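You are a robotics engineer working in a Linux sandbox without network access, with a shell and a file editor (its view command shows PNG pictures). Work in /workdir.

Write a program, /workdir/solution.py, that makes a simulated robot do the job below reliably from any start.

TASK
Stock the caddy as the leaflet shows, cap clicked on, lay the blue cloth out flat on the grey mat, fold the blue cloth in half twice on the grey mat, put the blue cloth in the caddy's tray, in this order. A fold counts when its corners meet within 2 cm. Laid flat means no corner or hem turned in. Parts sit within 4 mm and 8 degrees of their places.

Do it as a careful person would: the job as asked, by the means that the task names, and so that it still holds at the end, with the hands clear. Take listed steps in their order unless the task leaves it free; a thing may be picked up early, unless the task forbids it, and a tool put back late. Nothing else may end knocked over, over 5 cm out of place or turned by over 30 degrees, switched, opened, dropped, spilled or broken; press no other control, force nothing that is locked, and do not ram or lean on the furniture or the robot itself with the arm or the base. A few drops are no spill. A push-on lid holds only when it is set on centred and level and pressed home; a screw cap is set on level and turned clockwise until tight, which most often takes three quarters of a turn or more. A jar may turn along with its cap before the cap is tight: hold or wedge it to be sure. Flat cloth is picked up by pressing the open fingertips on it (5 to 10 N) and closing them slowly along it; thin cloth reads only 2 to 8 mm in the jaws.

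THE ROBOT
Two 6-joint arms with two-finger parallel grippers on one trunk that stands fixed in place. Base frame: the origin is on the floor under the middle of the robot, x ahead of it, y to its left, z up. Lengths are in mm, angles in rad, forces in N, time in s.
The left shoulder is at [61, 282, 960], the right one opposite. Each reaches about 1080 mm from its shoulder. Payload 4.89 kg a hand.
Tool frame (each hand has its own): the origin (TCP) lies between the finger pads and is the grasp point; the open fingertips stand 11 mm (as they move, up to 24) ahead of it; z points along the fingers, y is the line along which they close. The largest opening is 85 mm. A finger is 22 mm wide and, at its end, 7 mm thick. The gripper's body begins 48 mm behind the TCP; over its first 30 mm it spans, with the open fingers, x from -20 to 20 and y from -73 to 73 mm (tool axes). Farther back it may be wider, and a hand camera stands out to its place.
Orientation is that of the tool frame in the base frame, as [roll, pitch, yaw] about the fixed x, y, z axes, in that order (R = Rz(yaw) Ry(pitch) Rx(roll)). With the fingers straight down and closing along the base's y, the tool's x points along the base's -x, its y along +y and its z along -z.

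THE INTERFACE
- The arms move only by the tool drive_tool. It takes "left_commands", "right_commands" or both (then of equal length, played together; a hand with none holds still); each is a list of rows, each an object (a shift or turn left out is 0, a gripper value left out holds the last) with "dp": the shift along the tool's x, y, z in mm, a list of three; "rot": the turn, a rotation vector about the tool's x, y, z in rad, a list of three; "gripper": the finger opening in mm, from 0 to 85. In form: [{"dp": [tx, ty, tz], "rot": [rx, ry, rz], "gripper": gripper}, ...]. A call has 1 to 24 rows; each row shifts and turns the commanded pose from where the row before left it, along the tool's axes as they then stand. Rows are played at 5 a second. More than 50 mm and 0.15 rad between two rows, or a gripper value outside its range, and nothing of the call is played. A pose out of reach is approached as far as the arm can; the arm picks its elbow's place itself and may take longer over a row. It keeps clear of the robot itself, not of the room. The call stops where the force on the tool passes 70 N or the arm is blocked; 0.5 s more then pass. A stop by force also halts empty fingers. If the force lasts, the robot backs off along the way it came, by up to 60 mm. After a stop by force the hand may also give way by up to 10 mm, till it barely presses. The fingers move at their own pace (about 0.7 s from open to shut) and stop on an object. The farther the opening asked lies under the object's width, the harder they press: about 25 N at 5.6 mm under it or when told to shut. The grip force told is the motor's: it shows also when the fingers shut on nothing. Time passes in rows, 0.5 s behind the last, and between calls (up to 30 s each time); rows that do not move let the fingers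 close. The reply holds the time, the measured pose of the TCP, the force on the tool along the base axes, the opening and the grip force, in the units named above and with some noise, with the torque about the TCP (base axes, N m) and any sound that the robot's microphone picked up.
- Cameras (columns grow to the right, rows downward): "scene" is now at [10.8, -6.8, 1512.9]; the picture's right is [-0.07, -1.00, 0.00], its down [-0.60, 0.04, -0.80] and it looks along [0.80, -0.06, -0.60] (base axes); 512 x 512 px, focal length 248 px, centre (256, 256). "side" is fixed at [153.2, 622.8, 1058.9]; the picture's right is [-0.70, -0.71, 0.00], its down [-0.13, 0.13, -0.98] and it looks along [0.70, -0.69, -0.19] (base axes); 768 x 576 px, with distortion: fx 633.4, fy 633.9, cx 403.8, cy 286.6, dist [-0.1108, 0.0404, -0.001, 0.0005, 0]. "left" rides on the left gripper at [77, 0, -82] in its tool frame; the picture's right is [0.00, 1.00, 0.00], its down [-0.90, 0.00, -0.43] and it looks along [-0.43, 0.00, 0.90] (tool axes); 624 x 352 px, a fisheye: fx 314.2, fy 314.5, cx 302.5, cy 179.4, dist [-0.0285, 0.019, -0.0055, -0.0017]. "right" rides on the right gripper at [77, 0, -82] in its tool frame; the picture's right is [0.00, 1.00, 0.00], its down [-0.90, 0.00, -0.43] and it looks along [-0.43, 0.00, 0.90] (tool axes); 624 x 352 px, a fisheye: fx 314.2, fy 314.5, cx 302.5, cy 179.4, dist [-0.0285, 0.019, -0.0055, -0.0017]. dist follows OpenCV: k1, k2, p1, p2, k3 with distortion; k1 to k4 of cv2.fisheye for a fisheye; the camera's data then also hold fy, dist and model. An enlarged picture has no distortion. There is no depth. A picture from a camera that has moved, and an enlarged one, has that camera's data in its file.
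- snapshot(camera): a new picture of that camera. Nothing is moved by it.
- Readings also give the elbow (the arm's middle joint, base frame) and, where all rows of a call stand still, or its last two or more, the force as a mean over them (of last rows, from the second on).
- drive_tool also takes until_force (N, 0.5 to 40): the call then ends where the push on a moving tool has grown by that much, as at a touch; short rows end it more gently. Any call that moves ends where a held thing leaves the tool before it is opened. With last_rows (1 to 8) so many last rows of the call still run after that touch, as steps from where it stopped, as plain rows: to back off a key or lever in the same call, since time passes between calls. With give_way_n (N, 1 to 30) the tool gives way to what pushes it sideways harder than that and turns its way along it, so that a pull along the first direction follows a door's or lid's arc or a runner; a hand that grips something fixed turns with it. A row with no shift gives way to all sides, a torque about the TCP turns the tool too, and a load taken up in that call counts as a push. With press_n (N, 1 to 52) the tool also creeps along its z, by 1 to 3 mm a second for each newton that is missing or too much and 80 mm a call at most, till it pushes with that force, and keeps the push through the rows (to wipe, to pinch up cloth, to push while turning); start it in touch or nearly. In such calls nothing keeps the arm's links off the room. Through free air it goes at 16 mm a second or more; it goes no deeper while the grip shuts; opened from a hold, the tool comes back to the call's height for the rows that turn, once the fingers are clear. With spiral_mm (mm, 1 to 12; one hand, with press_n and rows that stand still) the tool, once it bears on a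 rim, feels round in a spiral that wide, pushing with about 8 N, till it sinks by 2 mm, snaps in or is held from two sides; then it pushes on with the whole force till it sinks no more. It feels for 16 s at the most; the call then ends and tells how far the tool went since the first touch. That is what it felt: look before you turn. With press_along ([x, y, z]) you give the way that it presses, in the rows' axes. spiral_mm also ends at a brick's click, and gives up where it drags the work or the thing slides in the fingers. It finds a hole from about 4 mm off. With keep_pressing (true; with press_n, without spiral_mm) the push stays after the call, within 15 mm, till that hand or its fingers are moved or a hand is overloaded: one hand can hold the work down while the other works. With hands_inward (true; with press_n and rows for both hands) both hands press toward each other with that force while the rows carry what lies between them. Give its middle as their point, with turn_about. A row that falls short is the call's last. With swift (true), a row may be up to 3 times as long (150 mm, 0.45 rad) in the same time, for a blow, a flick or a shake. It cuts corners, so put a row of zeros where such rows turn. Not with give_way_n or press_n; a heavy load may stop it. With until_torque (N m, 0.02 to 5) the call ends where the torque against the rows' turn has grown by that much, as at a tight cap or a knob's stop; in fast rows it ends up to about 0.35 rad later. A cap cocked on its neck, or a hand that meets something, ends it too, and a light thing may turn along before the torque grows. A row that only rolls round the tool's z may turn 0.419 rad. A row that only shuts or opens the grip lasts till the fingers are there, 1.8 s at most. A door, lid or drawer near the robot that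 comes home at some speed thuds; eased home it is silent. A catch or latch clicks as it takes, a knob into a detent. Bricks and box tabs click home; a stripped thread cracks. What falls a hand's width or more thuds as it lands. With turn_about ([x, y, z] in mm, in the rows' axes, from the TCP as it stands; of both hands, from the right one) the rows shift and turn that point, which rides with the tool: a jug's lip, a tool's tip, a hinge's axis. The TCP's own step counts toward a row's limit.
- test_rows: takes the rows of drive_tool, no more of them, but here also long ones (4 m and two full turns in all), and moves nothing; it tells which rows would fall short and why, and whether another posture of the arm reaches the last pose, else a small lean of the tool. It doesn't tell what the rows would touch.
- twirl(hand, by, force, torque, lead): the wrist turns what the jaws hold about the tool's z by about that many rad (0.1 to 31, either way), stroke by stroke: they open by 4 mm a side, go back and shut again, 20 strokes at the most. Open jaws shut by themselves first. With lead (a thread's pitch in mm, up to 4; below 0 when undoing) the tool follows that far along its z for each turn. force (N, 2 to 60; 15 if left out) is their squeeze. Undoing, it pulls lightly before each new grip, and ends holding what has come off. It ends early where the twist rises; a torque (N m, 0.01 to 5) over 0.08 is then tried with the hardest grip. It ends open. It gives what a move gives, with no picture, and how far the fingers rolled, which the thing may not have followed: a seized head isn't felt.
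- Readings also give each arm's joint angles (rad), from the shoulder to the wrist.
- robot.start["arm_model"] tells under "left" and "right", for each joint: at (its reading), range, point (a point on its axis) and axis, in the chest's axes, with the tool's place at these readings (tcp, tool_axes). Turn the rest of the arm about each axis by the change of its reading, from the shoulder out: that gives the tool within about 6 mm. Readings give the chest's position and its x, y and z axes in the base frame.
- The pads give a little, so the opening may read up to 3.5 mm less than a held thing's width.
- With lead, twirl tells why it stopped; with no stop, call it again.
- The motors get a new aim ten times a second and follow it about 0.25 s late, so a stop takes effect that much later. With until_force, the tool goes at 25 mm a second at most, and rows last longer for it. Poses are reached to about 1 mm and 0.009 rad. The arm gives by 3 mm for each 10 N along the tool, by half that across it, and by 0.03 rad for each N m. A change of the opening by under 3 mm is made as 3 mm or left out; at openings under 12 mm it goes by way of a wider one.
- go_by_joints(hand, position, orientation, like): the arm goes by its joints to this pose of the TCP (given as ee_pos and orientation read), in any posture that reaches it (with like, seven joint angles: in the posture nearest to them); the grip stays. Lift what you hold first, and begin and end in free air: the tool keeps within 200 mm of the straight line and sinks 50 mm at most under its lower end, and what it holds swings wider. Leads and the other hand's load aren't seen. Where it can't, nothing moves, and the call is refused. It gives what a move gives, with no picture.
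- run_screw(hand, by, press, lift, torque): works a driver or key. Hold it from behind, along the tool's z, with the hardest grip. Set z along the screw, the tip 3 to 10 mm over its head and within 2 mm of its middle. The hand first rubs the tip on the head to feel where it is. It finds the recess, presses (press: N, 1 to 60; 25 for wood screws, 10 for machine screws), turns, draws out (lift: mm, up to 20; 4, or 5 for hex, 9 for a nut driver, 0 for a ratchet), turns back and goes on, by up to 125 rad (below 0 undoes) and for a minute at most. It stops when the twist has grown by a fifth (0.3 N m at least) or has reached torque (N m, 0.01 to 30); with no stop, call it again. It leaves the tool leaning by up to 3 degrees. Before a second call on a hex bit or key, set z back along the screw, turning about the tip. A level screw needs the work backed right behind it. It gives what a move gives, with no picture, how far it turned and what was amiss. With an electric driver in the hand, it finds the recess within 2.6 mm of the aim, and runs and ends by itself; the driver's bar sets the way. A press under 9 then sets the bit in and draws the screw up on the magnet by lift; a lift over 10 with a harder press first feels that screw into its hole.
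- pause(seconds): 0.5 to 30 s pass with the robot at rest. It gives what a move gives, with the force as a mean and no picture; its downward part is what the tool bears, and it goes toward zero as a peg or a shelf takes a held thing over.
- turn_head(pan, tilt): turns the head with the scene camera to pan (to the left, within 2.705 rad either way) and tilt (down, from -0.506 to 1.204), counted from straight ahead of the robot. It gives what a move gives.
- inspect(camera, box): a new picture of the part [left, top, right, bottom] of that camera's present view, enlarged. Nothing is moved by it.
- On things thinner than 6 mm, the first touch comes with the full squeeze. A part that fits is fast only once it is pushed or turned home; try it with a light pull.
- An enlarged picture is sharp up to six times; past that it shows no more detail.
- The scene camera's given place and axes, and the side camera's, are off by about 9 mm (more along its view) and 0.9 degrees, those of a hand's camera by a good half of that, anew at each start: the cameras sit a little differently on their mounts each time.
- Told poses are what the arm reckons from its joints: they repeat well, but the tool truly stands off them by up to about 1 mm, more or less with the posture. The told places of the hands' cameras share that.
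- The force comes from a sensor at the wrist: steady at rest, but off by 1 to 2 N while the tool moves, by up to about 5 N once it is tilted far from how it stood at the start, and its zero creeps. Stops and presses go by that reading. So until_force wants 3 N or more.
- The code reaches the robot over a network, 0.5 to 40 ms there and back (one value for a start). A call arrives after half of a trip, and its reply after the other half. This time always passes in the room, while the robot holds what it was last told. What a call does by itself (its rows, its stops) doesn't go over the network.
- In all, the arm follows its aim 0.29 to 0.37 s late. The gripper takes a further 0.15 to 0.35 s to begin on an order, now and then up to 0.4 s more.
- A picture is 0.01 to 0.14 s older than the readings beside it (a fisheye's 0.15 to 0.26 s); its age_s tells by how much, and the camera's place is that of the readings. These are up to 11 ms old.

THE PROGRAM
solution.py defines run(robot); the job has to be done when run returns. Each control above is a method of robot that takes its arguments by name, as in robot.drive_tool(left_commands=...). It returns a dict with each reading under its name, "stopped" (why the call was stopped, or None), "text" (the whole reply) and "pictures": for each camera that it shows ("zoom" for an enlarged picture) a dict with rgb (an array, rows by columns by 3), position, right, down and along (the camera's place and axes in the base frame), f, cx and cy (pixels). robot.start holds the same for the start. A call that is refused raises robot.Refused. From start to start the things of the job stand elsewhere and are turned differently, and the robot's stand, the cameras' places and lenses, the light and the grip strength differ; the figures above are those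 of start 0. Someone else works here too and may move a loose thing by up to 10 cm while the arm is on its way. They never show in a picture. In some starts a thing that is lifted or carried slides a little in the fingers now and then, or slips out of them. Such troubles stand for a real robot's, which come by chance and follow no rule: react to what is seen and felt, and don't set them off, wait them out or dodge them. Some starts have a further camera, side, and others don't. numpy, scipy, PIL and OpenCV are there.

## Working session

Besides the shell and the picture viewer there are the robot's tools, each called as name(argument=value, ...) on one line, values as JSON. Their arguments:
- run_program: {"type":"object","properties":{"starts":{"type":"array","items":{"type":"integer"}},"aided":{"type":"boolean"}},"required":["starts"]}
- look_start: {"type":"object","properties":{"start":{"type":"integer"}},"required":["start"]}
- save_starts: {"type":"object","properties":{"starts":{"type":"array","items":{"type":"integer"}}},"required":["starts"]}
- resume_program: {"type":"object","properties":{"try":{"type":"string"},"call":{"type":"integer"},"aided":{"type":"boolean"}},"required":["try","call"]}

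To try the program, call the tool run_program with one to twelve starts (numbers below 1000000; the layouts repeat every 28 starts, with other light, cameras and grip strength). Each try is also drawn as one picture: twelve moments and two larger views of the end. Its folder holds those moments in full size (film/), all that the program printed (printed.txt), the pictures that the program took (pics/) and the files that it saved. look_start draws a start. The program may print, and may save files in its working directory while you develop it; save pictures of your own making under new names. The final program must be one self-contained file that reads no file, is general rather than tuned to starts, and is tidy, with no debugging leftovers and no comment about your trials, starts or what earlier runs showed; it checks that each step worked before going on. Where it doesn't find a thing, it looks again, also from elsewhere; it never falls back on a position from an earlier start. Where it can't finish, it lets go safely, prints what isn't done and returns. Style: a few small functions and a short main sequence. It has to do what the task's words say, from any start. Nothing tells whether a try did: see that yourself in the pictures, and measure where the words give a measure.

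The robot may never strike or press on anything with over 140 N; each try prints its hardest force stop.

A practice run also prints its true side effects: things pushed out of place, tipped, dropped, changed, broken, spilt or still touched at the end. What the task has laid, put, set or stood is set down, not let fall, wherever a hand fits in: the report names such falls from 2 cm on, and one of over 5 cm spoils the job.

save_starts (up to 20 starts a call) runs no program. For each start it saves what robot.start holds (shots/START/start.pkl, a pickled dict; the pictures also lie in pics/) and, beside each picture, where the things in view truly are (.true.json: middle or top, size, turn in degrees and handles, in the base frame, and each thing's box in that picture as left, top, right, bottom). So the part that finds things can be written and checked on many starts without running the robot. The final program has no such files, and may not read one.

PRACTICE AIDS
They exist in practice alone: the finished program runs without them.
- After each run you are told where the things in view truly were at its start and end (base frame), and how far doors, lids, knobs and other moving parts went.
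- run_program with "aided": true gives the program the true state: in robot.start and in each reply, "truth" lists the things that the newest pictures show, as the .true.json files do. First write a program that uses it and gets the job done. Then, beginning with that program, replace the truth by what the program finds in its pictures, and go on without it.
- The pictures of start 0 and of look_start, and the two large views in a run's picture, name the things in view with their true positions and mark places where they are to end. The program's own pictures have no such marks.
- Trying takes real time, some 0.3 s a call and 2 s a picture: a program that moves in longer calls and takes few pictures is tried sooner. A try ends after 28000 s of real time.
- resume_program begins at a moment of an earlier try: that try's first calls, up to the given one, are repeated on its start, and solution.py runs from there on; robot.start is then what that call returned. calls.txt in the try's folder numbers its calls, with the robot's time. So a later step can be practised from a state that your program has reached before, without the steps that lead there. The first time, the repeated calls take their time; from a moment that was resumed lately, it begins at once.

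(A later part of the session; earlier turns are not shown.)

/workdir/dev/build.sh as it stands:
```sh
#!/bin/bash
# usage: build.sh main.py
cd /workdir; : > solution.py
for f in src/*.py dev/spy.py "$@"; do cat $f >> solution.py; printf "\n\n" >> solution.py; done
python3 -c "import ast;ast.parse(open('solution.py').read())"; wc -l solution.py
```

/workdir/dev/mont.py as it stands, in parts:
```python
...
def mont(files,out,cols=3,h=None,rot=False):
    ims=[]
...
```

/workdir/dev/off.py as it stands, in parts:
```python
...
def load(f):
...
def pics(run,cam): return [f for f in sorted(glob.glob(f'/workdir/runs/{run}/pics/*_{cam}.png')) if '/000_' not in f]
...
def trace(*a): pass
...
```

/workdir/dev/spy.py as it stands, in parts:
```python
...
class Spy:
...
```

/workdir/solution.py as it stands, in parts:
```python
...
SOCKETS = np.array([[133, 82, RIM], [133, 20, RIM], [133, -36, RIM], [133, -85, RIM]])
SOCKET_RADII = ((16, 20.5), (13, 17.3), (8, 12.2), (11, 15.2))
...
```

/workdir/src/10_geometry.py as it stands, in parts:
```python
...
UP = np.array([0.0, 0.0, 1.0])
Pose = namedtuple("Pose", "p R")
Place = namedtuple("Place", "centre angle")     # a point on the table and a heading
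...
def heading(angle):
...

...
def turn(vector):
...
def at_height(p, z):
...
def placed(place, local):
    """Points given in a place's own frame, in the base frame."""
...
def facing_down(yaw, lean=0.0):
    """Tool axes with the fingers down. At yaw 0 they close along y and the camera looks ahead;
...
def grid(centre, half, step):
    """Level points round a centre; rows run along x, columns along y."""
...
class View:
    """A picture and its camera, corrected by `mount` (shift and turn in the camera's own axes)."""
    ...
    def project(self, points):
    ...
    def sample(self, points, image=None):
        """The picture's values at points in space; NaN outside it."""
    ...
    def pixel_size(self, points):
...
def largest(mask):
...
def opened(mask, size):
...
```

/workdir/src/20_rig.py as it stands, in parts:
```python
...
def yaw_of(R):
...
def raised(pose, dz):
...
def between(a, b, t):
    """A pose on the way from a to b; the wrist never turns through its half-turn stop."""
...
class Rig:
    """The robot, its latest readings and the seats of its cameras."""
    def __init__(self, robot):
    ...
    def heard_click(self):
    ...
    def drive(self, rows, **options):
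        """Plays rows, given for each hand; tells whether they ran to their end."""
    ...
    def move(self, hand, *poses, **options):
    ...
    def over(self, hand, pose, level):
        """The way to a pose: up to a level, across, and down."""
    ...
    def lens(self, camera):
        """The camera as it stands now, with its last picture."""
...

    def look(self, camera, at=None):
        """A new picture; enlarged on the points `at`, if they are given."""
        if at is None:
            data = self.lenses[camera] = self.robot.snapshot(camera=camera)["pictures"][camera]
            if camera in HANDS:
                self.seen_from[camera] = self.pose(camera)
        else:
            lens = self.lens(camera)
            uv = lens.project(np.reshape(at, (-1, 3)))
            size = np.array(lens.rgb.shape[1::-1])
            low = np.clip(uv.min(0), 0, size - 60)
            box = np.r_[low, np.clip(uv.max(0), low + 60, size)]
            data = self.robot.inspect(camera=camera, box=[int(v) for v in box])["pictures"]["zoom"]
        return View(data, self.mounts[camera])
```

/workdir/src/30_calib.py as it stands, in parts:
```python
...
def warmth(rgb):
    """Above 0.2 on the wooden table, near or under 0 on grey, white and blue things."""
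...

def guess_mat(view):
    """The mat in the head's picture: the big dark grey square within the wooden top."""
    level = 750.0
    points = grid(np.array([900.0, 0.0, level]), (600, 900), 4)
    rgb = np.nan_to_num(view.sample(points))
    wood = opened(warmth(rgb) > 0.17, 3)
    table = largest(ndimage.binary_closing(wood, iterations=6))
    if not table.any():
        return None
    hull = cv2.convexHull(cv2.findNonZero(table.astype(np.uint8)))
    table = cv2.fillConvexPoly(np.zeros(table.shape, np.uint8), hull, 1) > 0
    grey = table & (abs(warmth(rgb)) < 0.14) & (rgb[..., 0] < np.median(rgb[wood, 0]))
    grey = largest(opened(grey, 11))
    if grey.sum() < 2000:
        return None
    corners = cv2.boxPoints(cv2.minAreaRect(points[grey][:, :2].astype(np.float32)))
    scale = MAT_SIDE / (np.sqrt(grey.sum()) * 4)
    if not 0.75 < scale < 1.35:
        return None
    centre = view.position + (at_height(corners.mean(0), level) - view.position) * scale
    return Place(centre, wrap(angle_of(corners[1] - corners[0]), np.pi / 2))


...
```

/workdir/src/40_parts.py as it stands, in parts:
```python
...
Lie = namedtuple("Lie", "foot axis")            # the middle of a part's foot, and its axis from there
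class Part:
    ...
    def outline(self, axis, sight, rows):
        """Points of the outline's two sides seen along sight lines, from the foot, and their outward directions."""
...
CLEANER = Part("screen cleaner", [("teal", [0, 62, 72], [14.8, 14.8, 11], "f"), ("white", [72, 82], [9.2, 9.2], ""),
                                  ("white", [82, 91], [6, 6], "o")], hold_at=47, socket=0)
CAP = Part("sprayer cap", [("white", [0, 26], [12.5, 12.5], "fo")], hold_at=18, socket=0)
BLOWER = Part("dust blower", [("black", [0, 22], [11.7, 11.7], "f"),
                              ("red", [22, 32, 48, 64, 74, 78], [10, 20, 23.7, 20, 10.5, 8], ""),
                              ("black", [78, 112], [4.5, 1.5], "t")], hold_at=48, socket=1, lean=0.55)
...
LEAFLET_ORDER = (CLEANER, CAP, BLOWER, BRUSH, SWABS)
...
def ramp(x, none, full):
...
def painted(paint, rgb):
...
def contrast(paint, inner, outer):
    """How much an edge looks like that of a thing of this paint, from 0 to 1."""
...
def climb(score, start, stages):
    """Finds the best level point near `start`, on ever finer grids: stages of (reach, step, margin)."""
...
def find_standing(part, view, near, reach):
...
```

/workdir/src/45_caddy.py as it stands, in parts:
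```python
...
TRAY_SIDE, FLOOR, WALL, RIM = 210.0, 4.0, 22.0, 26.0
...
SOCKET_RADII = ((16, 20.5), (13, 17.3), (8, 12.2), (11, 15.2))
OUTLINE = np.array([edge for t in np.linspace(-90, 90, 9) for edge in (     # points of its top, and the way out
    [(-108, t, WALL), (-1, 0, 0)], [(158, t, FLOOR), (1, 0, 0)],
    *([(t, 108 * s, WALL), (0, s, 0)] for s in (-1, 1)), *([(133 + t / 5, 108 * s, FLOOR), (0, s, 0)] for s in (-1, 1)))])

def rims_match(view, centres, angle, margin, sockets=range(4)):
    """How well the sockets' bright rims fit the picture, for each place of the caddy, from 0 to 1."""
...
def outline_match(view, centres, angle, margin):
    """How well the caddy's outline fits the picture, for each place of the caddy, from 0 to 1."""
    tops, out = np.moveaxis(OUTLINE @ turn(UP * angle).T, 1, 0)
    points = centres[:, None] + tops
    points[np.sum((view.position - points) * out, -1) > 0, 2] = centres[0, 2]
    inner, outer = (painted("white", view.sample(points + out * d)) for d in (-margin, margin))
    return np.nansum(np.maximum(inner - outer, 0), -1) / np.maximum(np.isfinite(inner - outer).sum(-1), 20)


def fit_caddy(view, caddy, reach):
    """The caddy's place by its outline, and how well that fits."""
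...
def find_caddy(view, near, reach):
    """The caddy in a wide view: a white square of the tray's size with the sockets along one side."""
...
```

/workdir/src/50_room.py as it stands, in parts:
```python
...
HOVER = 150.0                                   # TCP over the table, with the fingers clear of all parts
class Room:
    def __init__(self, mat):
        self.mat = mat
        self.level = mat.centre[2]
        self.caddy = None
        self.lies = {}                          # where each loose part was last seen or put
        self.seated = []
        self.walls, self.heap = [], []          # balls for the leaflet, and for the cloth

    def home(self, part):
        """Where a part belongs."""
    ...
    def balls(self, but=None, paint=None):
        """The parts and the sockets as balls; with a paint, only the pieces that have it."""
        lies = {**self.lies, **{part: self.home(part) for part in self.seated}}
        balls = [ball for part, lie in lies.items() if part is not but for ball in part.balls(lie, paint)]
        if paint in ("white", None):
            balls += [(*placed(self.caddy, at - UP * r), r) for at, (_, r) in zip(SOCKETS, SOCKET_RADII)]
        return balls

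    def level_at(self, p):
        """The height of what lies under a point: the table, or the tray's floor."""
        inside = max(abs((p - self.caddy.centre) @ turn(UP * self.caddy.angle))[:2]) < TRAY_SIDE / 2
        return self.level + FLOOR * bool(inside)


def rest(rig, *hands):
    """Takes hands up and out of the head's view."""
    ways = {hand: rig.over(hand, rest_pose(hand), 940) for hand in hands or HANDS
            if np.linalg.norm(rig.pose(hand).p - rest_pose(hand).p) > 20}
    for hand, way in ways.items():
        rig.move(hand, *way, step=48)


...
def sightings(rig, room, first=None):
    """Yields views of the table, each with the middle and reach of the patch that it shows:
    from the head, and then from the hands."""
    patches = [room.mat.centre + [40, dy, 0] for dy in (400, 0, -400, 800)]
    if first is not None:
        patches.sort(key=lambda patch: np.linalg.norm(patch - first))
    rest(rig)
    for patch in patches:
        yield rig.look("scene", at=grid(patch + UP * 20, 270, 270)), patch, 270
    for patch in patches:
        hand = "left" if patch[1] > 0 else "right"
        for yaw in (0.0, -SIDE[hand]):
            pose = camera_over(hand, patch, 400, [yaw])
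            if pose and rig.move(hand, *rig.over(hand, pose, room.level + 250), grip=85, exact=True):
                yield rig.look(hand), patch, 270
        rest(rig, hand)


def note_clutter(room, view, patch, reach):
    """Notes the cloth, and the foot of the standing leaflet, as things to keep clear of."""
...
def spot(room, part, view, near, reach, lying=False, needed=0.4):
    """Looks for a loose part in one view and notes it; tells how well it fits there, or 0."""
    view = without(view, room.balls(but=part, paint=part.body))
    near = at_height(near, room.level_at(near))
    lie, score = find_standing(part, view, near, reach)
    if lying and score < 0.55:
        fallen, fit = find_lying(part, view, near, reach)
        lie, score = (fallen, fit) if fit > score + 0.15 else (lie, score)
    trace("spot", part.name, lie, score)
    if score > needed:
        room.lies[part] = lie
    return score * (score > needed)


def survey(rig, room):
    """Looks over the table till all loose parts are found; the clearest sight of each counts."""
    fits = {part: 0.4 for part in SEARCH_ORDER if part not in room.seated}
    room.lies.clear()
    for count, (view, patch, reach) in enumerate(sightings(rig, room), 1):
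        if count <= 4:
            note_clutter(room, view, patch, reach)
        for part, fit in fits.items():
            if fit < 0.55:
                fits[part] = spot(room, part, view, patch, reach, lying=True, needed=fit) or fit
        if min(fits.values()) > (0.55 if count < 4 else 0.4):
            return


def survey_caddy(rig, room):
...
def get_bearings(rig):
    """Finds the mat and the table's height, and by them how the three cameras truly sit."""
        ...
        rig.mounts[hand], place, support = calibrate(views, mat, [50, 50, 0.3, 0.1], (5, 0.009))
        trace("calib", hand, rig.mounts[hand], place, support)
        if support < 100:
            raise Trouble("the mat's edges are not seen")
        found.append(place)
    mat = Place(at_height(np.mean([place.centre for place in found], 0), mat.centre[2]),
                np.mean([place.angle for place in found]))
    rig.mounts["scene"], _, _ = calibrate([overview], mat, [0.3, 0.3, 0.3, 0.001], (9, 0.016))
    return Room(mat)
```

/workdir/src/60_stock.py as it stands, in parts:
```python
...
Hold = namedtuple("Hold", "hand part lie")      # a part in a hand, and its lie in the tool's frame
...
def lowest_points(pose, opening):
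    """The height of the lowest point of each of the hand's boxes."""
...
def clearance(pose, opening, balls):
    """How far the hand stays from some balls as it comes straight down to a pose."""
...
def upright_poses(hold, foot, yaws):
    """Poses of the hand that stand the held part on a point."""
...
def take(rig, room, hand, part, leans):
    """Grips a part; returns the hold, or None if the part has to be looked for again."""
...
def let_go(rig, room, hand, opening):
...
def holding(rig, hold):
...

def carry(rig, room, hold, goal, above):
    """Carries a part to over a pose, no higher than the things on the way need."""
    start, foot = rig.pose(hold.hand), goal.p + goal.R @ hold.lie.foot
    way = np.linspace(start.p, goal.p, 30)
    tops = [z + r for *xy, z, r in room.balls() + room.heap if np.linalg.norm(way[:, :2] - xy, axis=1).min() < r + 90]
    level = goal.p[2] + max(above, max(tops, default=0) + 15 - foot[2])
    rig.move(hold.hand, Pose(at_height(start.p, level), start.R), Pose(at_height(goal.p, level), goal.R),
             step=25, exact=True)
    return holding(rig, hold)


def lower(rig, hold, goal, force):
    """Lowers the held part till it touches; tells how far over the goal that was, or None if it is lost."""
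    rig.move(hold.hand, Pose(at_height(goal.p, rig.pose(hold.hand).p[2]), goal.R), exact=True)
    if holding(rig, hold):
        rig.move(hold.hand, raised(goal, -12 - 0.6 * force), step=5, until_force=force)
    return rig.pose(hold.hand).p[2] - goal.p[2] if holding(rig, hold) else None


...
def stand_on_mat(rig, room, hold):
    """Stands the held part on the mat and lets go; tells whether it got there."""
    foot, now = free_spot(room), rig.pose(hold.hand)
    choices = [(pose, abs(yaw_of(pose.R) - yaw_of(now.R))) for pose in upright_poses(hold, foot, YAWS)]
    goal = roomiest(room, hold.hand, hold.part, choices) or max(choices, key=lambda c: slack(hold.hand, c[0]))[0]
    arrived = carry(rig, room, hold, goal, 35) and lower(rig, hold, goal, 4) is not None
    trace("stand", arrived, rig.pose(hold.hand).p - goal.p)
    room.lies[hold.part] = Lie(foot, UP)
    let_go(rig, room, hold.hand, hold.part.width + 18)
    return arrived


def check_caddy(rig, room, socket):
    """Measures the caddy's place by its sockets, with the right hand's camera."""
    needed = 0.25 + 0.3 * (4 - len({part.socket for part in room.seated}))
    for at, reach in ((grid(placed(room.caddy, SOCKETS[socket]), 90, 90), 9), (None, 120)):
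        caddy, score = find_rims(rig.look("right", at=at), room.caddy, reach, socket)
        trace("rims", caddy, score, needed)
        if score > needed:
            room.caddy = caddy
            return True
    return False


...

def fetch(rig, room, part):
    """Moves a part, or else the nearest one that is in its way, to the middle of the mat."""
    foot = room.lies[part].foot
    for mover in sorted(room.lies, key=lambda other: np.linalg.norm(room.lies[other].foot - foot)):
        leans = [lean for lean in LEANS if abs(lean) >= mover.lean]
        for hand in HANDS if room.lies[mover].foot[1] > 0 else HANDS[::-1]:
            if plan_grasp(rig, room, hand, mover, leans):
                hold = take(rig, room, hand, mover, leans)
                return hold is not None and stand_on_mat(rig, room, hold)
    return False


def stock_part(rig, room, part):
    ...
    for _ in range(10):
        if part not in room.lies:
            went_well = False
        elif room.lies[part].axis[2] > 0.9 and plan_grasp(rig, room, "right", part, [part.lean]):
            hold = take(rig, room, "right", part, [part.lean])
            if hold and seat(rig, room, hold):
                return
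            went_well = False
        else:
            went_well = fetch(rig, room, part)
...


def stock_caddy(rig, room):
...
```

View /tmp/a.png

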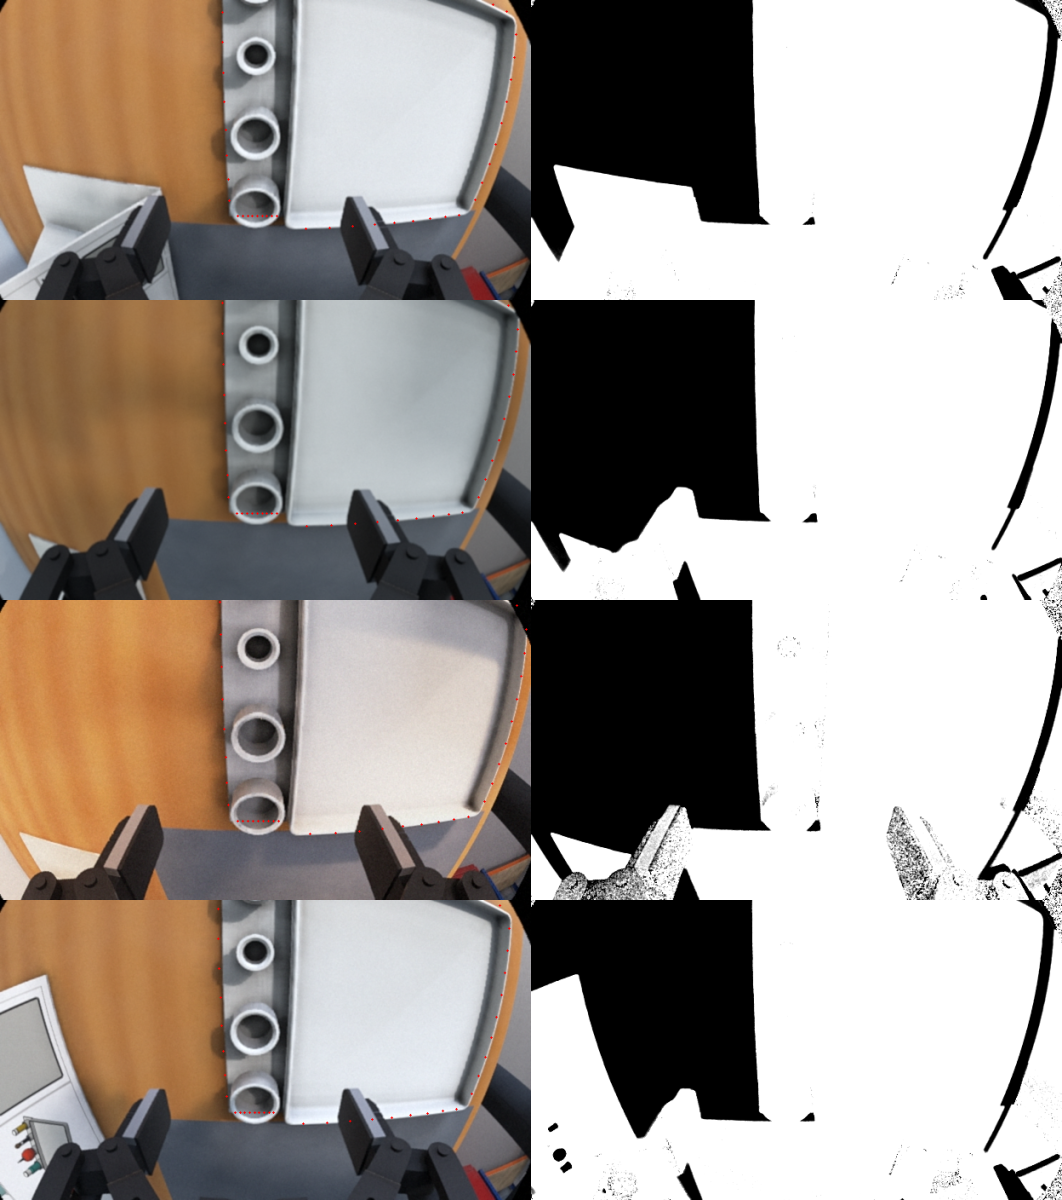

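```bash
cd /workdir; python3 - <<'E'
def sub(f,a,b):
    s=open(f).read(); assert s.count(a)==1,(f,a,s.count(a)); open(f,'w').write(s.replace(a,b))
sub('src/45_caddy.py','''    inner, outer = (painted("white", view.sample(points + out * d)) for d in (-margin, margin))
    return np.nansum(np.maximum(inner - outer, 0), -1) / np.maximum(np.isfinite(inner - outer).sum(-1), 20)
''','''    inner, outer = (view.sample(points + out * d) for d in (-margin, margin))
    edges = painted("white", inner) * ramp((inner[..., 2] + 4) / (outer[..., 2] + 4), 1.1, 2.2)
    return np.nansum(edges, -1) / np.maximum(np.isfinite(edges).sum(-1), 30)
''')
sub('src/45_caddy.py','''[(133 + t / 5, 108 * s, FLOOR), (0, s, 0)] for s in (-1, 1)))])''','''XX''')
s=open('src/45_caddy.py').read()
a=s.index('OUTLINE = '); b=s.index('XX')+2
s=s[:a]+'''OUTLINE = np.array([edge for t in np.linspace(-90, 90, 9) for edge in (     # points of its top, and the way out
    [(-108, t, WALL), (-1, 0, 0)], [(158, t, FLOOR), (1, 0, 0)], [(t, -108, WALL), (0, -1, 0)], [(t, 108, WALL), (0, 1, 0)])])'''+s[b:]
open('src/45_caddy.py','w').write(s)
E
cat > /tmp/t.py <<'E'
exec(open('dev/off.py').read())
M=pickle.load(open('dev/mounts010.pkl','rb'))
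for r in sorted(glob.glob('runs/010_start*')):
    s=int(r.split('start')[1])
    v=View(load(r+'/pics/029_right.png'),M[s,'right'])
    t=time.time()
    c,sc=fit_caddy(v,Place(np.array([778.,-369,740]),0.02),9)
    c2,sc2=fit_caddy(v,Place(np.array([838.,-309,740]),0.2),120)
    best=(None,0)
    for f in pics(r[5:],'zoom')+pics(r[5:],'scene'):
        d=load(f)
        if d['position'][0]<100:
            z=View(d,M[s,'scene']); 
            if np.isfinite(z.sample(np.array([[775.,-372,740],[667,-480,740],[933,-480,740]]))).all():
                best=find_caddy(z,np.array([865.,-450,740]),270); break
    print(s,c.centre[:2],round(c.angle,3),round(sc,2),'|',c2.centre[:2],round(sc2,2),'|',best,round(time.time()-t,1))
E
python3 /tmp/t.py
```

```text
0 [ 775.  -372.5] -0.006 0.72 | [ 775. -373.] 0.7 | (Place(centre=array([ 776.5, -376.5,  740. ]), angle=np.float64(0.0)), np.float64(0.27395587497287327)) 0.8
1 [ 773.  -373.5] -0.002 0.69 | [ 773.  -373.5] 0.69 | (Place(centre=array([ 776.5, -378.5,  740. ]), angle=np.float64(-0.004)), np.float64(0.30623382992214626)) 0.7
10 [ 776.  -371.5] -0.003 0.61 | [ 775.5 -356.5] 0.5 | (Place(centre=array([ 779.5, -377. ,  740. ]), angle=np.float64(0.0)), np.float64(0.15618900458017984)) 0.7
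11 [ 776.5 -373. ] 0.012 0.72 | [ 776. -374.] 0.8 | (Place(centre=array([ 778.5, -377. ,  740. ]), angle=np.float64(-0.004)), np.float64(0.32863468594021267)) 0.7
17 [ 773.5 -372. ] -0.01 0.5 | [ 774. -372.] 0.51 | (Place(centre=array([ 777. , -378.5,  740. ]), angle=np.float64(-0.015)), np.float64(0.26913224326239693)) 0.7
18 [ 776.5 -372.5] -0.006 0.83 | [ 776.5 -372.5] 0.83 | (Place(centre=array([ 777.5, -378.5,  740. ]), angle=np.float64(-0.004)), np.float64(0.320800330903795)) 0.6
20 [ 773.  -372.5] -0.003 0.77 | [ 773.  -355.5] 0.56 | (Place(centre=array([ 775.5, -377.5,  740. ]), angle=np.float64(-0.011)), np.float64(0.19344786802927652)) 0.6
22 [ 774.  -371.5] -0.014 0.66 | [ 774.  -371.5] 0.66 | (Place(centre=array([ 780., -376.,  740.]), angle=np.float64(0.0)), np.float64(0.15006848176320395)) 0.8
3 [ 774.  -371.5] -0.003 0.55 | [ 774.  -371.5] 0.54 | (Place(centre=array([ 774.5, -378.5,  740. ]), angle=np.float64(-0.015)), np.float64(0.1920922729704115)) 0.8
4 [ 772.5 -371.5] -0.014 0.6 | [ 772.5 -371.5] 0.6 | (Place(centre=array([ 776.5, -376. ,  740. ]), angle=np.float64(0.004)), np.float64(0.2885793579949273)) 0.5
6 [ 774.  -372.5] 0.001 0.6 | [ 774.  -372.5] 0.6 | (Place(centre=array([ 778.5, -377. ,  740. ]), angle=np.float64(-0.006999999999999999)), np.float64(0.1710579130384657)) 0.7
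9 [ 775.5 -373. ] -0.01 0.59 | [ 775. -363.] 0.5 | (Place(centre=array([ 778., -376.,  740.]), angle=np.float64(-0.011)), np.float64(0.2798679669698079)) 0.7
```

```bash
cd /workdir; python3 - <<'E'
def sub(f,a,b):
    s=open(f).read(); assert s.count(a)==1,(f,a,s.count(a)); open(f,'w').write(s.replace(a,b))
sub('src/45_caddy.py','''    edges = painted("white", inner) * ramp((inner[..., 2] + 4) / (outer[..., 2] + 4), 1.1, 2.2)
''','''    edges = np.maximum(painted("white", inner) - painted("white", outer), contrast("white", inner, outer))
''')
sub('src/45_caddy.py','''    inner, outer = (view.sample(points + out * d) for d in (-margin, margin))
''','''    margin = max(margin, 2 * view.pixel_size(centres[0]))
    inner, outer = (view.sample(points + out * d) for d in (-margin, margin))
''')
E
python3 /tmp/t.py | sed 's/np.float64//g; s/array//; s/Place//'; cat > /tmp/t2.py <<'E'
exec(open('dev/off.py').read())
M=pickle.load(open('dev/mounts010.pkl','rb'))
ims=[]
for s in (0,10,22):
    r=f'runs/010_start{s}'
    for f in pics(r[5:],'zoom')+pics(r[5:],'scene'):
        d=load(f)
        if d['position'][0]<100:
            v=View(d,M[s,'scene']); 
            if np.isfinite(v.sample(np.array([[775.,-372,740],[667,-480,740],[933,-480,740]]))).all(): break
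    im=v.rgb.astype(np.uint8).copy(); print(f,im.shape,v.pixel_size([775,-372,740]))
    for p in OUTLINE[:,0]+[775,-372,740]: 
        cv2.circle(im,v.project(p).round().astype(int),1,(255,0,0),-1)
        cv2.circle(im,v.project(at_height(p,740)).round().astype(int),1,(0,0,255),-1)
    c=v.project([790,-372,740]).astype(int); im=im[max(0,c[1]-130):c[1]+130,max(0,c[0]-160):c[0]+160]
    ims+=[im]
mont(ims,'/tmp/a.png',3,420)
E
python3 /tmp/t2.py
```

```text
0 [ 775.5 -373. ] -0.003 0.85 | [ 775.5 -373. ] 0.85 | ((centre=([ 785.5, -371. ,  740. ]), angle=(0.015)), (0.9312273661295573)) 1.3
1 [ 773.5 -373.5] -0.003 0.86 | [ 773.5 -373.5] 0.86 | ((centre=([ 770., -377.,  740.]), angle=(-0.006999999999999999)), (0.955582512749566)) 1.2
10 [ 776.5 -371.5] -0.002 0.85 | [ 776.5 -371.5] 0.84 | ((centre=([ 780.5, -373.5,  740. ]), angle=(0.040999999999999995)), (0.9358934826321073)) 1.1
11 [ 776.5 -373.5] 0.005 0.83 | [ 776.  -374.5] 0.85 | ((centre=([ 782.5, -373.5,  740. ]), angle=(0.03)), (0.9435381359524198)) 1.2
17 [ 773.5 -372. ] -0.014 0.58 | [ 773.5 -372. ] 0.58 | ((centre=([ 784.5, -378.5,  740. ]), angle=(-0.055999999999999994)), (0.9325394100613065)) 1.1
18 [ 777.  -372.5] -0.006 0.9 | [ 777.  -372.5] 0.9 | ((centre=([ 782.5, -373. ,  740. ]), angle=(0.034)), (0.941133075290256)) 1.1
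20 [ 773. -372.] 0.005 0.89 | [ 772.5 -372. ] 0.88 | ((centre=([ 784. , -372.5,  740. ]), angle=(-0.015)), (0.9143125745985243)) 1.2
22 [ 774.  -371.5] -0.014 0.88 | [ 774.  -371.5] 0.87 | ((centre=([ 785.5, -375.5,  740. ]), angle=(0.004)), (0.9762715233696831)) 1.1
3 [ 774.  -371.5] -0.003 0.78 | [ 774.  -371.5] 0.78 | ((centre=([ 779.5, -372. ,  740. ]), angle=(-0.026)), (0.975706524319119)) 0.7
4 [ 772. -372.] -0.014 0.74 | [ 772. -372.] 0.72 | ((centre=([ 782. , -372.5,  740. ]), angle=(0.040999999999999995)), (0.9088188807169596)) 0.6
6 [ 774.  -371.5] -0.003 0.82 | [ 774. -372.] 0.84 | ((centre=([ 784., -376.,  740.]), angle=(-0.052)), (0.9579494264390733)) 0.6
9 [ 774.5 -373. ] -0.01 0.8 | [ 774.5 -373.5] 0.76 | ((centre=([ 787.5, -378.5,  740. ]), angle=(0.006999999999999999)), (0.9748062557644315)) 0.6
/workdir/runs/010_start0/pics/003_scene.png (512, 512, 3) 4.626443353387115
/workdir/runs/010_start10/pics/003_scene.png (512, 512, 3) 4.37837705502772
/workdir/runs/010_start22/pics/003_scene.png (512, 512, 3) 6.054388688285753
```

View /tmp/a.png

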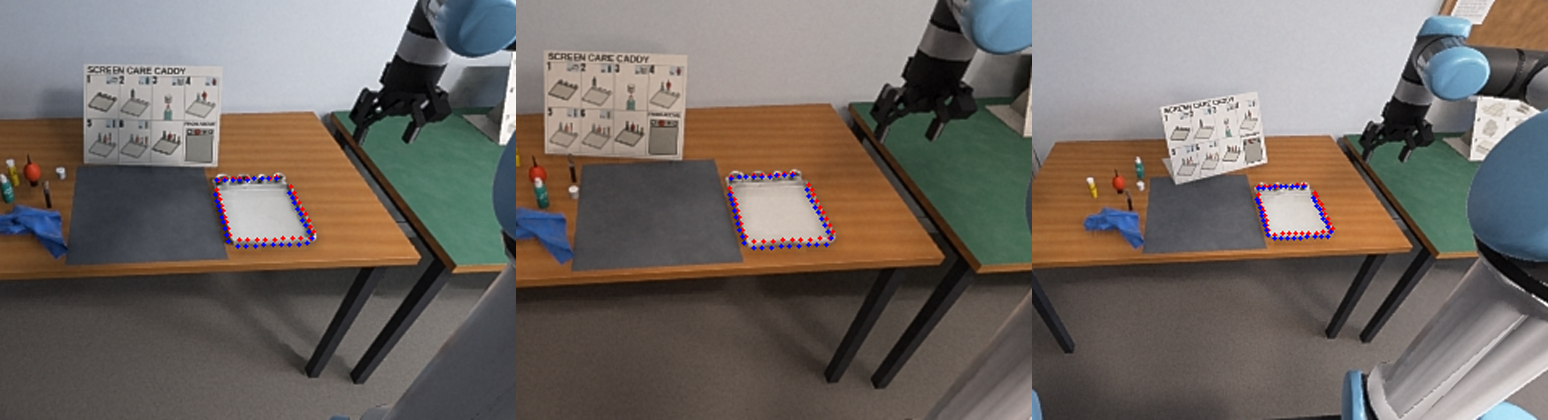

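```bash
cd /workdir; python3 - <<'E'
def sub(f,a,b):
    s=open(f).read(); assert s.count(a)==1,(f,a,s.count(a)); open(f,'w').write(s.replace(a,b))
def cut(f,a,b,new):
    s=open(f).read(); i=s.index(a); j=s.index(b,i) if b else len(s); open(f,'w').write(s[:i]+new+s[j:])
f='src/30_calib.py'
cut(f,'def guess_mat','    if grey.sum()','''def find_table(view, level):
    """The outline of the wooden top in the head's picture."""
    points = grid(np.array([900.0, 0.0, level]), (600, 900), 4)
    wood = largest(ndimage.binary_closing(opened(warmth(view.sample(points)) > 0.17, 3), iterations=6))
    return cv2.convexHull(points[wood][:, :2].astype(np.float32)) if wood.sum() > 1000 else None


def within(outline, p):
    """How far a point lies inside an outline."""
    return cv2.pointPolygonTest(outline, (float(p[0]), float(p[1])), True)


def guess_mat(view):
    """The mat in the head's picture: the big dark grey square within the wooden top."""
    level = 750.0
    table = find_table(view, level)
    if table is None:
        return None
    points = grid(np.array([900.0, 0.0, level]), (600, 900), 4)
    rgb = np.nan_to_num(view.sample(points))
    corners = ((table - points[0, 0, :2]) / 4)[..., ::-1].astype(np.int32)
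    on_table = cv2.fillConvexPoly(np.zeros(points.shape[:2], np.uint8), corners, 1) > 0
    dark = rgb[..., 0] < np.median(rgb[on_table & (warmth(rgb) > 0.17), 0])
    grey = largest(opened(on_table & dark & (abs(warmth(rgb)) < 0.14), 11))
''')
f='src/50_room.py'
sub(f,'''    def __init__(self, mat):
        self.mat = mat
''','''    def __init__(self, mat, table):
        self.mat, self.table = mat, table
''')
sub(f,'''    return Room(mat)''','''    return Room(mat, find_table(rig.lens("scene"), mat.centre[2]))''')
cut(f,'        if paint in ("white", None):','def rest(','''        if paint in ("white", None):
            balls += [(*placed(self.caddy, at - UP * r), r) for at, (_, r) in zip(SOCKETS, SOCKET_RADII)]
        if paint is None:
            balls += [(*placed(self.caddy, top - UP * 4), 4) for top, _ in OUTLINE]
        return balls

    def level_at(self, p):
        """The height of what lies under a point: the table, or the caddy's floor."""
        x, y, _ = (p - self.caddy.centre) @ turn(UP * self.caddy.angle)
        return self.level + FLOOR * bool(-108 < x < 158 and abs(y) < 108)


''')
sub(f,'''    if first is not None:
''','''    patches = [patch for patch in patches if within(room.table, patch) > 0]
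    if first is not None:
''')
sub(f,'''(400, 0, -400, 800)]''','''(400, 0, -400, 800, -800)]''')
sub(f,'''    if score > needed:
        room.lies[part] = lie
    return score * (score > needed)
''','''    if score <= needed or within(room.table, lie.foot) < -10:
        return 0
    room.lies[part] = lie
    return score
''')
sub(f,'''    for count, (view, patch, reach) in enumerate(sightings(rig, room), 1):
        if count <= 4:
            note_clutter(room, view, patch, reach)
''','''    for view, patch, reach in sightings(rig, room):
        from_head = view.position[0] < 300
        if from_head:
            note_clutter(room, view, patch, reach)
''')
sub(f,'''(0.55 if count < 4 else 0.4):''','''(0.55 if from_head else 0.4):''')
f='src/60_stock.py'
cut(f,'def carry(','def lower(','''def lowest_way(room, hold, pose):
    """A pose, raised till the held part and the hand are clear of the table and of what stands on it."""
    things = np.array(room.balls() + room.heap)
    own = np.array(hold.part.balls(Lie(pose.p + pose.R @ hold.lie.foot, pose.R @ hold.lie.axis)))
    least = room.level + 10 - min((own[:, 2] - own[:, 3]).min(), lowest_points(pose, hold.part.width).min())
    for dz in np.arange(max(least, 0), 200, 5):
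        gaps = np.linalg.norm(own[:, None, :3] + UP * dz - things[:, :3], axis=-1) - own[:, 3:] - things[:, 3]
        if gaps.min() > 10 and clearance(raised(pose, dz), hold.part.width, things) > 4:
            break
    return raised(pose, dz)


def carry(rig, room, hold, *goals):
    """Carries a part through poses, no higher than the things on the way need; tells whether it is still held."""
    stops = [rig.pose(hold.hand), *goals]
    way = [lowest_way(room, hold, between(a, b, t)) for a, b in zip(stops, stops[1:])
           for t in np.linspace(0, 1, 2 + int(np.linalg.norm(b.p - a.p) / 20 + abs(yaw_of(b.R) - yaw_of(a.R)) / 0.3))]
    heights = ndimage.maximum_filter1d([pose.p[2] for pose in way], 3)
    rig.move(hold.hand, *(Pose(at_height(pose.p, z), pose.R) for pose, z in zip(way, heights)), step=22, exact=True)
    return holding(rig, hold)


''')
sub(f,'carry(rig, room, hold, goal, 35)','carry(rig, room, hold, goal)')
cut(f,'def check_caddy(','def fetch(','''def over_socket(rig, room, part):
    """Brings the empty right hand over a part's place, and returns a close view of it."""
    foot = room.home(part).foot
    pose = Pose(at_height(foot, room.level + HOVER + 15), facing_down(room.caddy.angle + np.pi / 2))
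    rest(rig, "left")
    rig.move("right", *rig.over("right", pose, pose.p[2]), grip=70, exact=True)
    return rig.look("right", at=[foot + UP * z + dxy for z in (0, 100) for dxy in grid(0, 35, 35)])


def measure_socket(rig, room, part):
    """Measures closely where a part has to go: its socket's rim or, for the cap, the cleaner."""
    for _ in range(3):
        view, foot = over_socket(rig, room, part), room.home(CLEANER).foot
        if part is CAP:
            lie, score = find_standing(CLEANER, view, foot, 12)
            centre = room.caddy.centre + lie.foot - foot
        else:
            centre, score = climb(lambda at, margin: rims_match(view, at, room.caddy.angle, margin, [part.socket]),
                                  room.caddy.centre, ((15, 1.5, 2.0), (1.5, 0.25, 0.8)))
        trace("socket", part.name, centre, score)
        if score > (0.35 if part is CAP else 0.55):
            room.caddy = Place(centre, room.caddy.angle)
            return True
        survey_caddy(rig, room)
    return False


def follow_caddy(rig, room):
    """Tells whether the right hand's camera shows the caddy clearly elsewhere, and if so notes its new place."""
    view = rig.look("right")
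    caddy, score = fit_caddy(view, room.caddy, 120)
    old = outline_match(view, room.caddy.centre[None], room.caddy.angle, 6)[0]
    trace("follow", caddy, score, old)
    moved = score > max(0.6, old + 0.2)
    if moved:
        room.caddy = caddy
    return moved


def push_home(rig, hold, goal):
    """Lowers a part into its socket, or the cap onto the cleaner, feeling for the way in if need be."""
    cap, hand, rig.sounds = hold.part is CAP, hold.hand, ""
    gap = lower(rig, hold, goal, 8)
    trace("gap", gap)
    if gap is not None and gap > (6 if cap else 14) and not rig.heard_click():
        rig.drive({hand: [{}, {}]}, press_n=9, spiral_mm=5)
        gap = rig.pose(hand).p[2] - goal.p[2] if holding(rig, hold) else None
        trace("gap after spiral", gap)
    if gap is None or gap > 14 or not cap:
        return gap is not None and gap <= 14
    for force in (20, 30):
        if not rig.heard_click():
            rig.move(hand, raised(rig.pose(hand), -force), step=2, until_force=force)
    rig.move(hand, raised(rig.pose(hand), goal.p[2] - rig.pose(hand).p[2]), step=2, until_force=10)
    return rig.heard_click()


def seat(rig, room, hold):
    """Takes the held part to its place in the caddy; where that fails, it goes back on the mat."""
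    def goal(short=0):
        foot = room.home(hold.part).foot - short * heading(room.caddy.angle)
        return upright_poses(hold, foot, [room.caddy.angle + np.pi / 2])[0]

    for _ in range(3):
        if not carry(rig, room, hold, goal(short=70)):
            break
        if not follow_caddy(rig, room):
            if carry(rig, room, hold, goal()) and push_home(rig, hold, goal()):
                let_go(rig, room, hold.hand, hold.part.width + 14)
                return True
            break
    if holding(rig, hold):
        stand_on_mat(rig, room, hold)
    else:
        let_go(rig, room, hold.hand, hold.part.width + 14)
    return False


def is_home(room, part, view):
    """Tells whether a view shows a part in its place."""
    foot = room.home(part).foot
    lie, score = find_standing(part, view, foot, 12)
    trace("home", part.name, lie.foot - foot, score)
    return score > 0.25 and np.linalg.norm(lie.foot - foot) < 6


''')
sub(f,'''    for mover in sorted(room.lies, key=lambda other: np.linalg.norm(room.lies[other].foot - foot)):
''','''    distances = {other: np.linalg.norm(lie.foot - foot) for other, lie in room.lies.items()}
    for mover in sorted((other for other in distances if distances[other] < 150), key=distances.get):
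''')
sub(f,'''            hold = take(rig, room, "right", part, [part.lean])
            if hold and seat(rig, room, hold):
                return
''','''            hold = measure_socket(rig, room, part) and take(rig, room, "right", part, [part.lean])
            if hold and seat(rig, room, hold) and is_home(room, part, over_socket(rig, room, part)):
                return room.seated.append(part)
''')
sub(f,'''        if part not in room.lies:
            went_well = False
''','''        if part not in room.lies:
            went_well = False
        elif room.lies[part].axis[2] > 0.9 and np.linalg.norm(room.lies[part].foot - room.home(part).foot) < 10:
            del room.lies[part]
            return room.seated.append(part)
''')
f='src/20_rig.py'
sub(f,'''    def look(self, camera, at=None):
        """A new picture; enlarged on the points `at`, if they are given."""
''','''    def look(self, camera, at=None):
        """A new picture; enlarged on the points `at`, if they are given."""
''')
E
cat > /tmp/m1.py <<'E'
def run(robot):
    rig = Rig(Spy(robot))
    try:
        room = get_bearings(rig)
        trace("table", room.table.reshape(-1, 2).min(0), room.table.reshape(-1, 2).max(0), rig.mounts["scene"].round(5).tolist(), rig.mounts["left"].round(5).tolist(), rig.mounts["right"].round(5).tolist())
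        stock_caddy(rig, room)
        rest(rig)
        view = rig.look("scene", at=grid(room.caddy.centre + [80, 0, 40], 170, 170))
        trace(fit_caddy(view, room.caddy, 9), [is_home(room, part, view) for part in LEAFLET_ORDER])
        print("done", rig.reading["time_s"])
    except Trouble as e:
        print("trouble", e)
E
cat > /tmp/t.py <<'E'
exec(open('dev/off.py').read())
for r in ('013_start0','013_start12','013_start7','013_start20'):
    v=View(load(pics(r,'scene')[0]),Z)
    T=find_table(v,740).reshape(-1,2); print(guess_mat(v),T.min(0),T.max(0))
    for f in pics(r,'zoom')[1:]:
        d=load(f)
        if d['position'][0]<100:
            z=View(d,Z)
            if np.isfinite(z.sample(np.array([[775.,-372,740],[667,-480,740],[933,-480,740]]))).all():
                t=time.time(); print('  ',f[-12:],find_caddy(z,np.array([865.,-450,740]),270),time.time()-t); break
z=View(load('runs/013_start0/pics/255_zoom.png'),Z); print(find_caddy(z,np.array([865.,-450,740]),270))
room=Room(Place(np.array([825.,-50,740]),0),None); room.caddy=Place(np.array([775.,-372,740]),0); room.seated=[CLEANER,CAP,BLOWER]
for part in LEAFLET_ORDER:
    room.seated=list(LEAFLET_ORDER[:LEAFLET_ORDER.index(part)])
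    R=facing_down(0,part.lean); p=np.array([785,-30,740.+part.hold_at])-8*R[:,2]
    hold=Hold('right',part,Lie((np.array([785,-30,740.])-p)@R,UP@R))
    g=[upright_poses(hold,room.home(part).foot-[s,0,0],[np.pi/2])[0] for s in (70,0)]
    t=time.time()
    print(part.name,[int((lambda q:(q.p+q.R@hold.lie.foot)[2]-740)(lowest_way(room,hold,between(a,b,t_)))) for a,b in ((Pose(p,R),g[0]),g) for t_ in np.linspace(0,1,9)],round(time.time()-t,2))
E
python3 /tmp/t.py | sed 's/np.float64//g; s/array//g; s/Place//g'
```

```text
(centre=([839.32, -54.56, 741.43]), angle=0.0) [ 564. -876.] [1328.  624.]
   057_zoom.png ((centre=([ 784.5, -377.5,  740. ]), angle=(0.0)), (0.8389408853318956)) 0.1920151710510254
(centre=([829.81, -46.4 , 742.75]), angle=0.0) [ 568. -876.] [1348.  636.]
   056_zoom.png ((centre=([ 784. , -378.5,  740. ]), angle=(0.011)), (0.8635532591078017)) 0.18433547019958496
(centre=([843.82, -47.11, 729.75]), angle=0.0) [ 568. -876.] [1316.  616.]
   054_zoom.png ((centre=([ 784., -368.,  740.]), angle=(0.006999999999999999)), (0.75)) 0.18792200088500977
(centre=([804.84, -31.49, 764.11]), angle=-4.371139006309477e-08) [ 536. -876.] [1336.  664.]
   054_zoom.png ((centre=([ 769.5, -368. ,  740. ]), angle=(0.0)), (0.8366424242655436)) 0.1978771686553955
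((centre=([ 782.51, -378.61,  740.  ]), angle=(-0.0037232016623020177)), (0.8863653606838651))
screen cleaner [21, 21, 21, 21, 21, 21, 21, 41, 26, 26, 26, 26, 31, 31, 41, 46, 51, 51] 0.02
sprayer cap [19, 19, 19, 28, 38, 47, 57, 66, 76, 76, 76, 76, 76, 86, 101, 116, 121, 121] 0.03
dust blower [18, 18, 18, 18, 18, 18, 43, 18, 18, 18, 18, 18, 18, 23, 38, 43, 48, 48] 0.03
lens brush [14, 14, 14, 14, 14, 39, 14, 19, 14, 14, 14, 14, 14, 14, 24, 39, 39, 44] 0.03
swab tube [17, 17, 17, 17, 27, 17, 17, 17, 22, 22, 22, 17, 22, 17, 32, 42, 42, 47] 0.03
```

```bash
cd /workdir; python3 - <<'E'
def sub(f,a,b):
    s=open(f).read(); assert s.count(a)==1,(f,a,s.count(a)); open(f,'w').write(s.replace(a,b))
sub('src/50_room.py','within(room.table, patch) > 0]','within(room.table, patch) > 80]')
sub('src/60_stock.py','''    def goal(short=0):
        foot = room.home(hold.part).foot - short * heading(room.caddy.angle)
        return upright_poses(hold, foot, [room.caddy.angle + np.pi / 2])[0]

    for _ in range(3):
        if not carry(rig, room, hold, goal(short=70)):
            break
        if not follow_caddy(rig, room):
            if carry(rig, room, hold, goal()) and push_home(rig, hold, goal()):
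''','''    for _ in range(3):
        foot, yaws = room.home(hold.part).foot, [room.caddy.angle + np.pi / 2]
        goal, = upright_poses(hold, foot, yaws)
        before, = upright_poses(hold, at_height(foot, room.level) - 70 * heading(room.caddy.angle), yaws)
        if not carry(rig, room, hold, before):
            break
        if not follow_caddy(rig, room):
            if carry(rig, room, hold, goal) and push_home(rig, hold, goal):
''')
E
dev/build.sh /tmp/m1.py
```

```text
1112 solution.py
```

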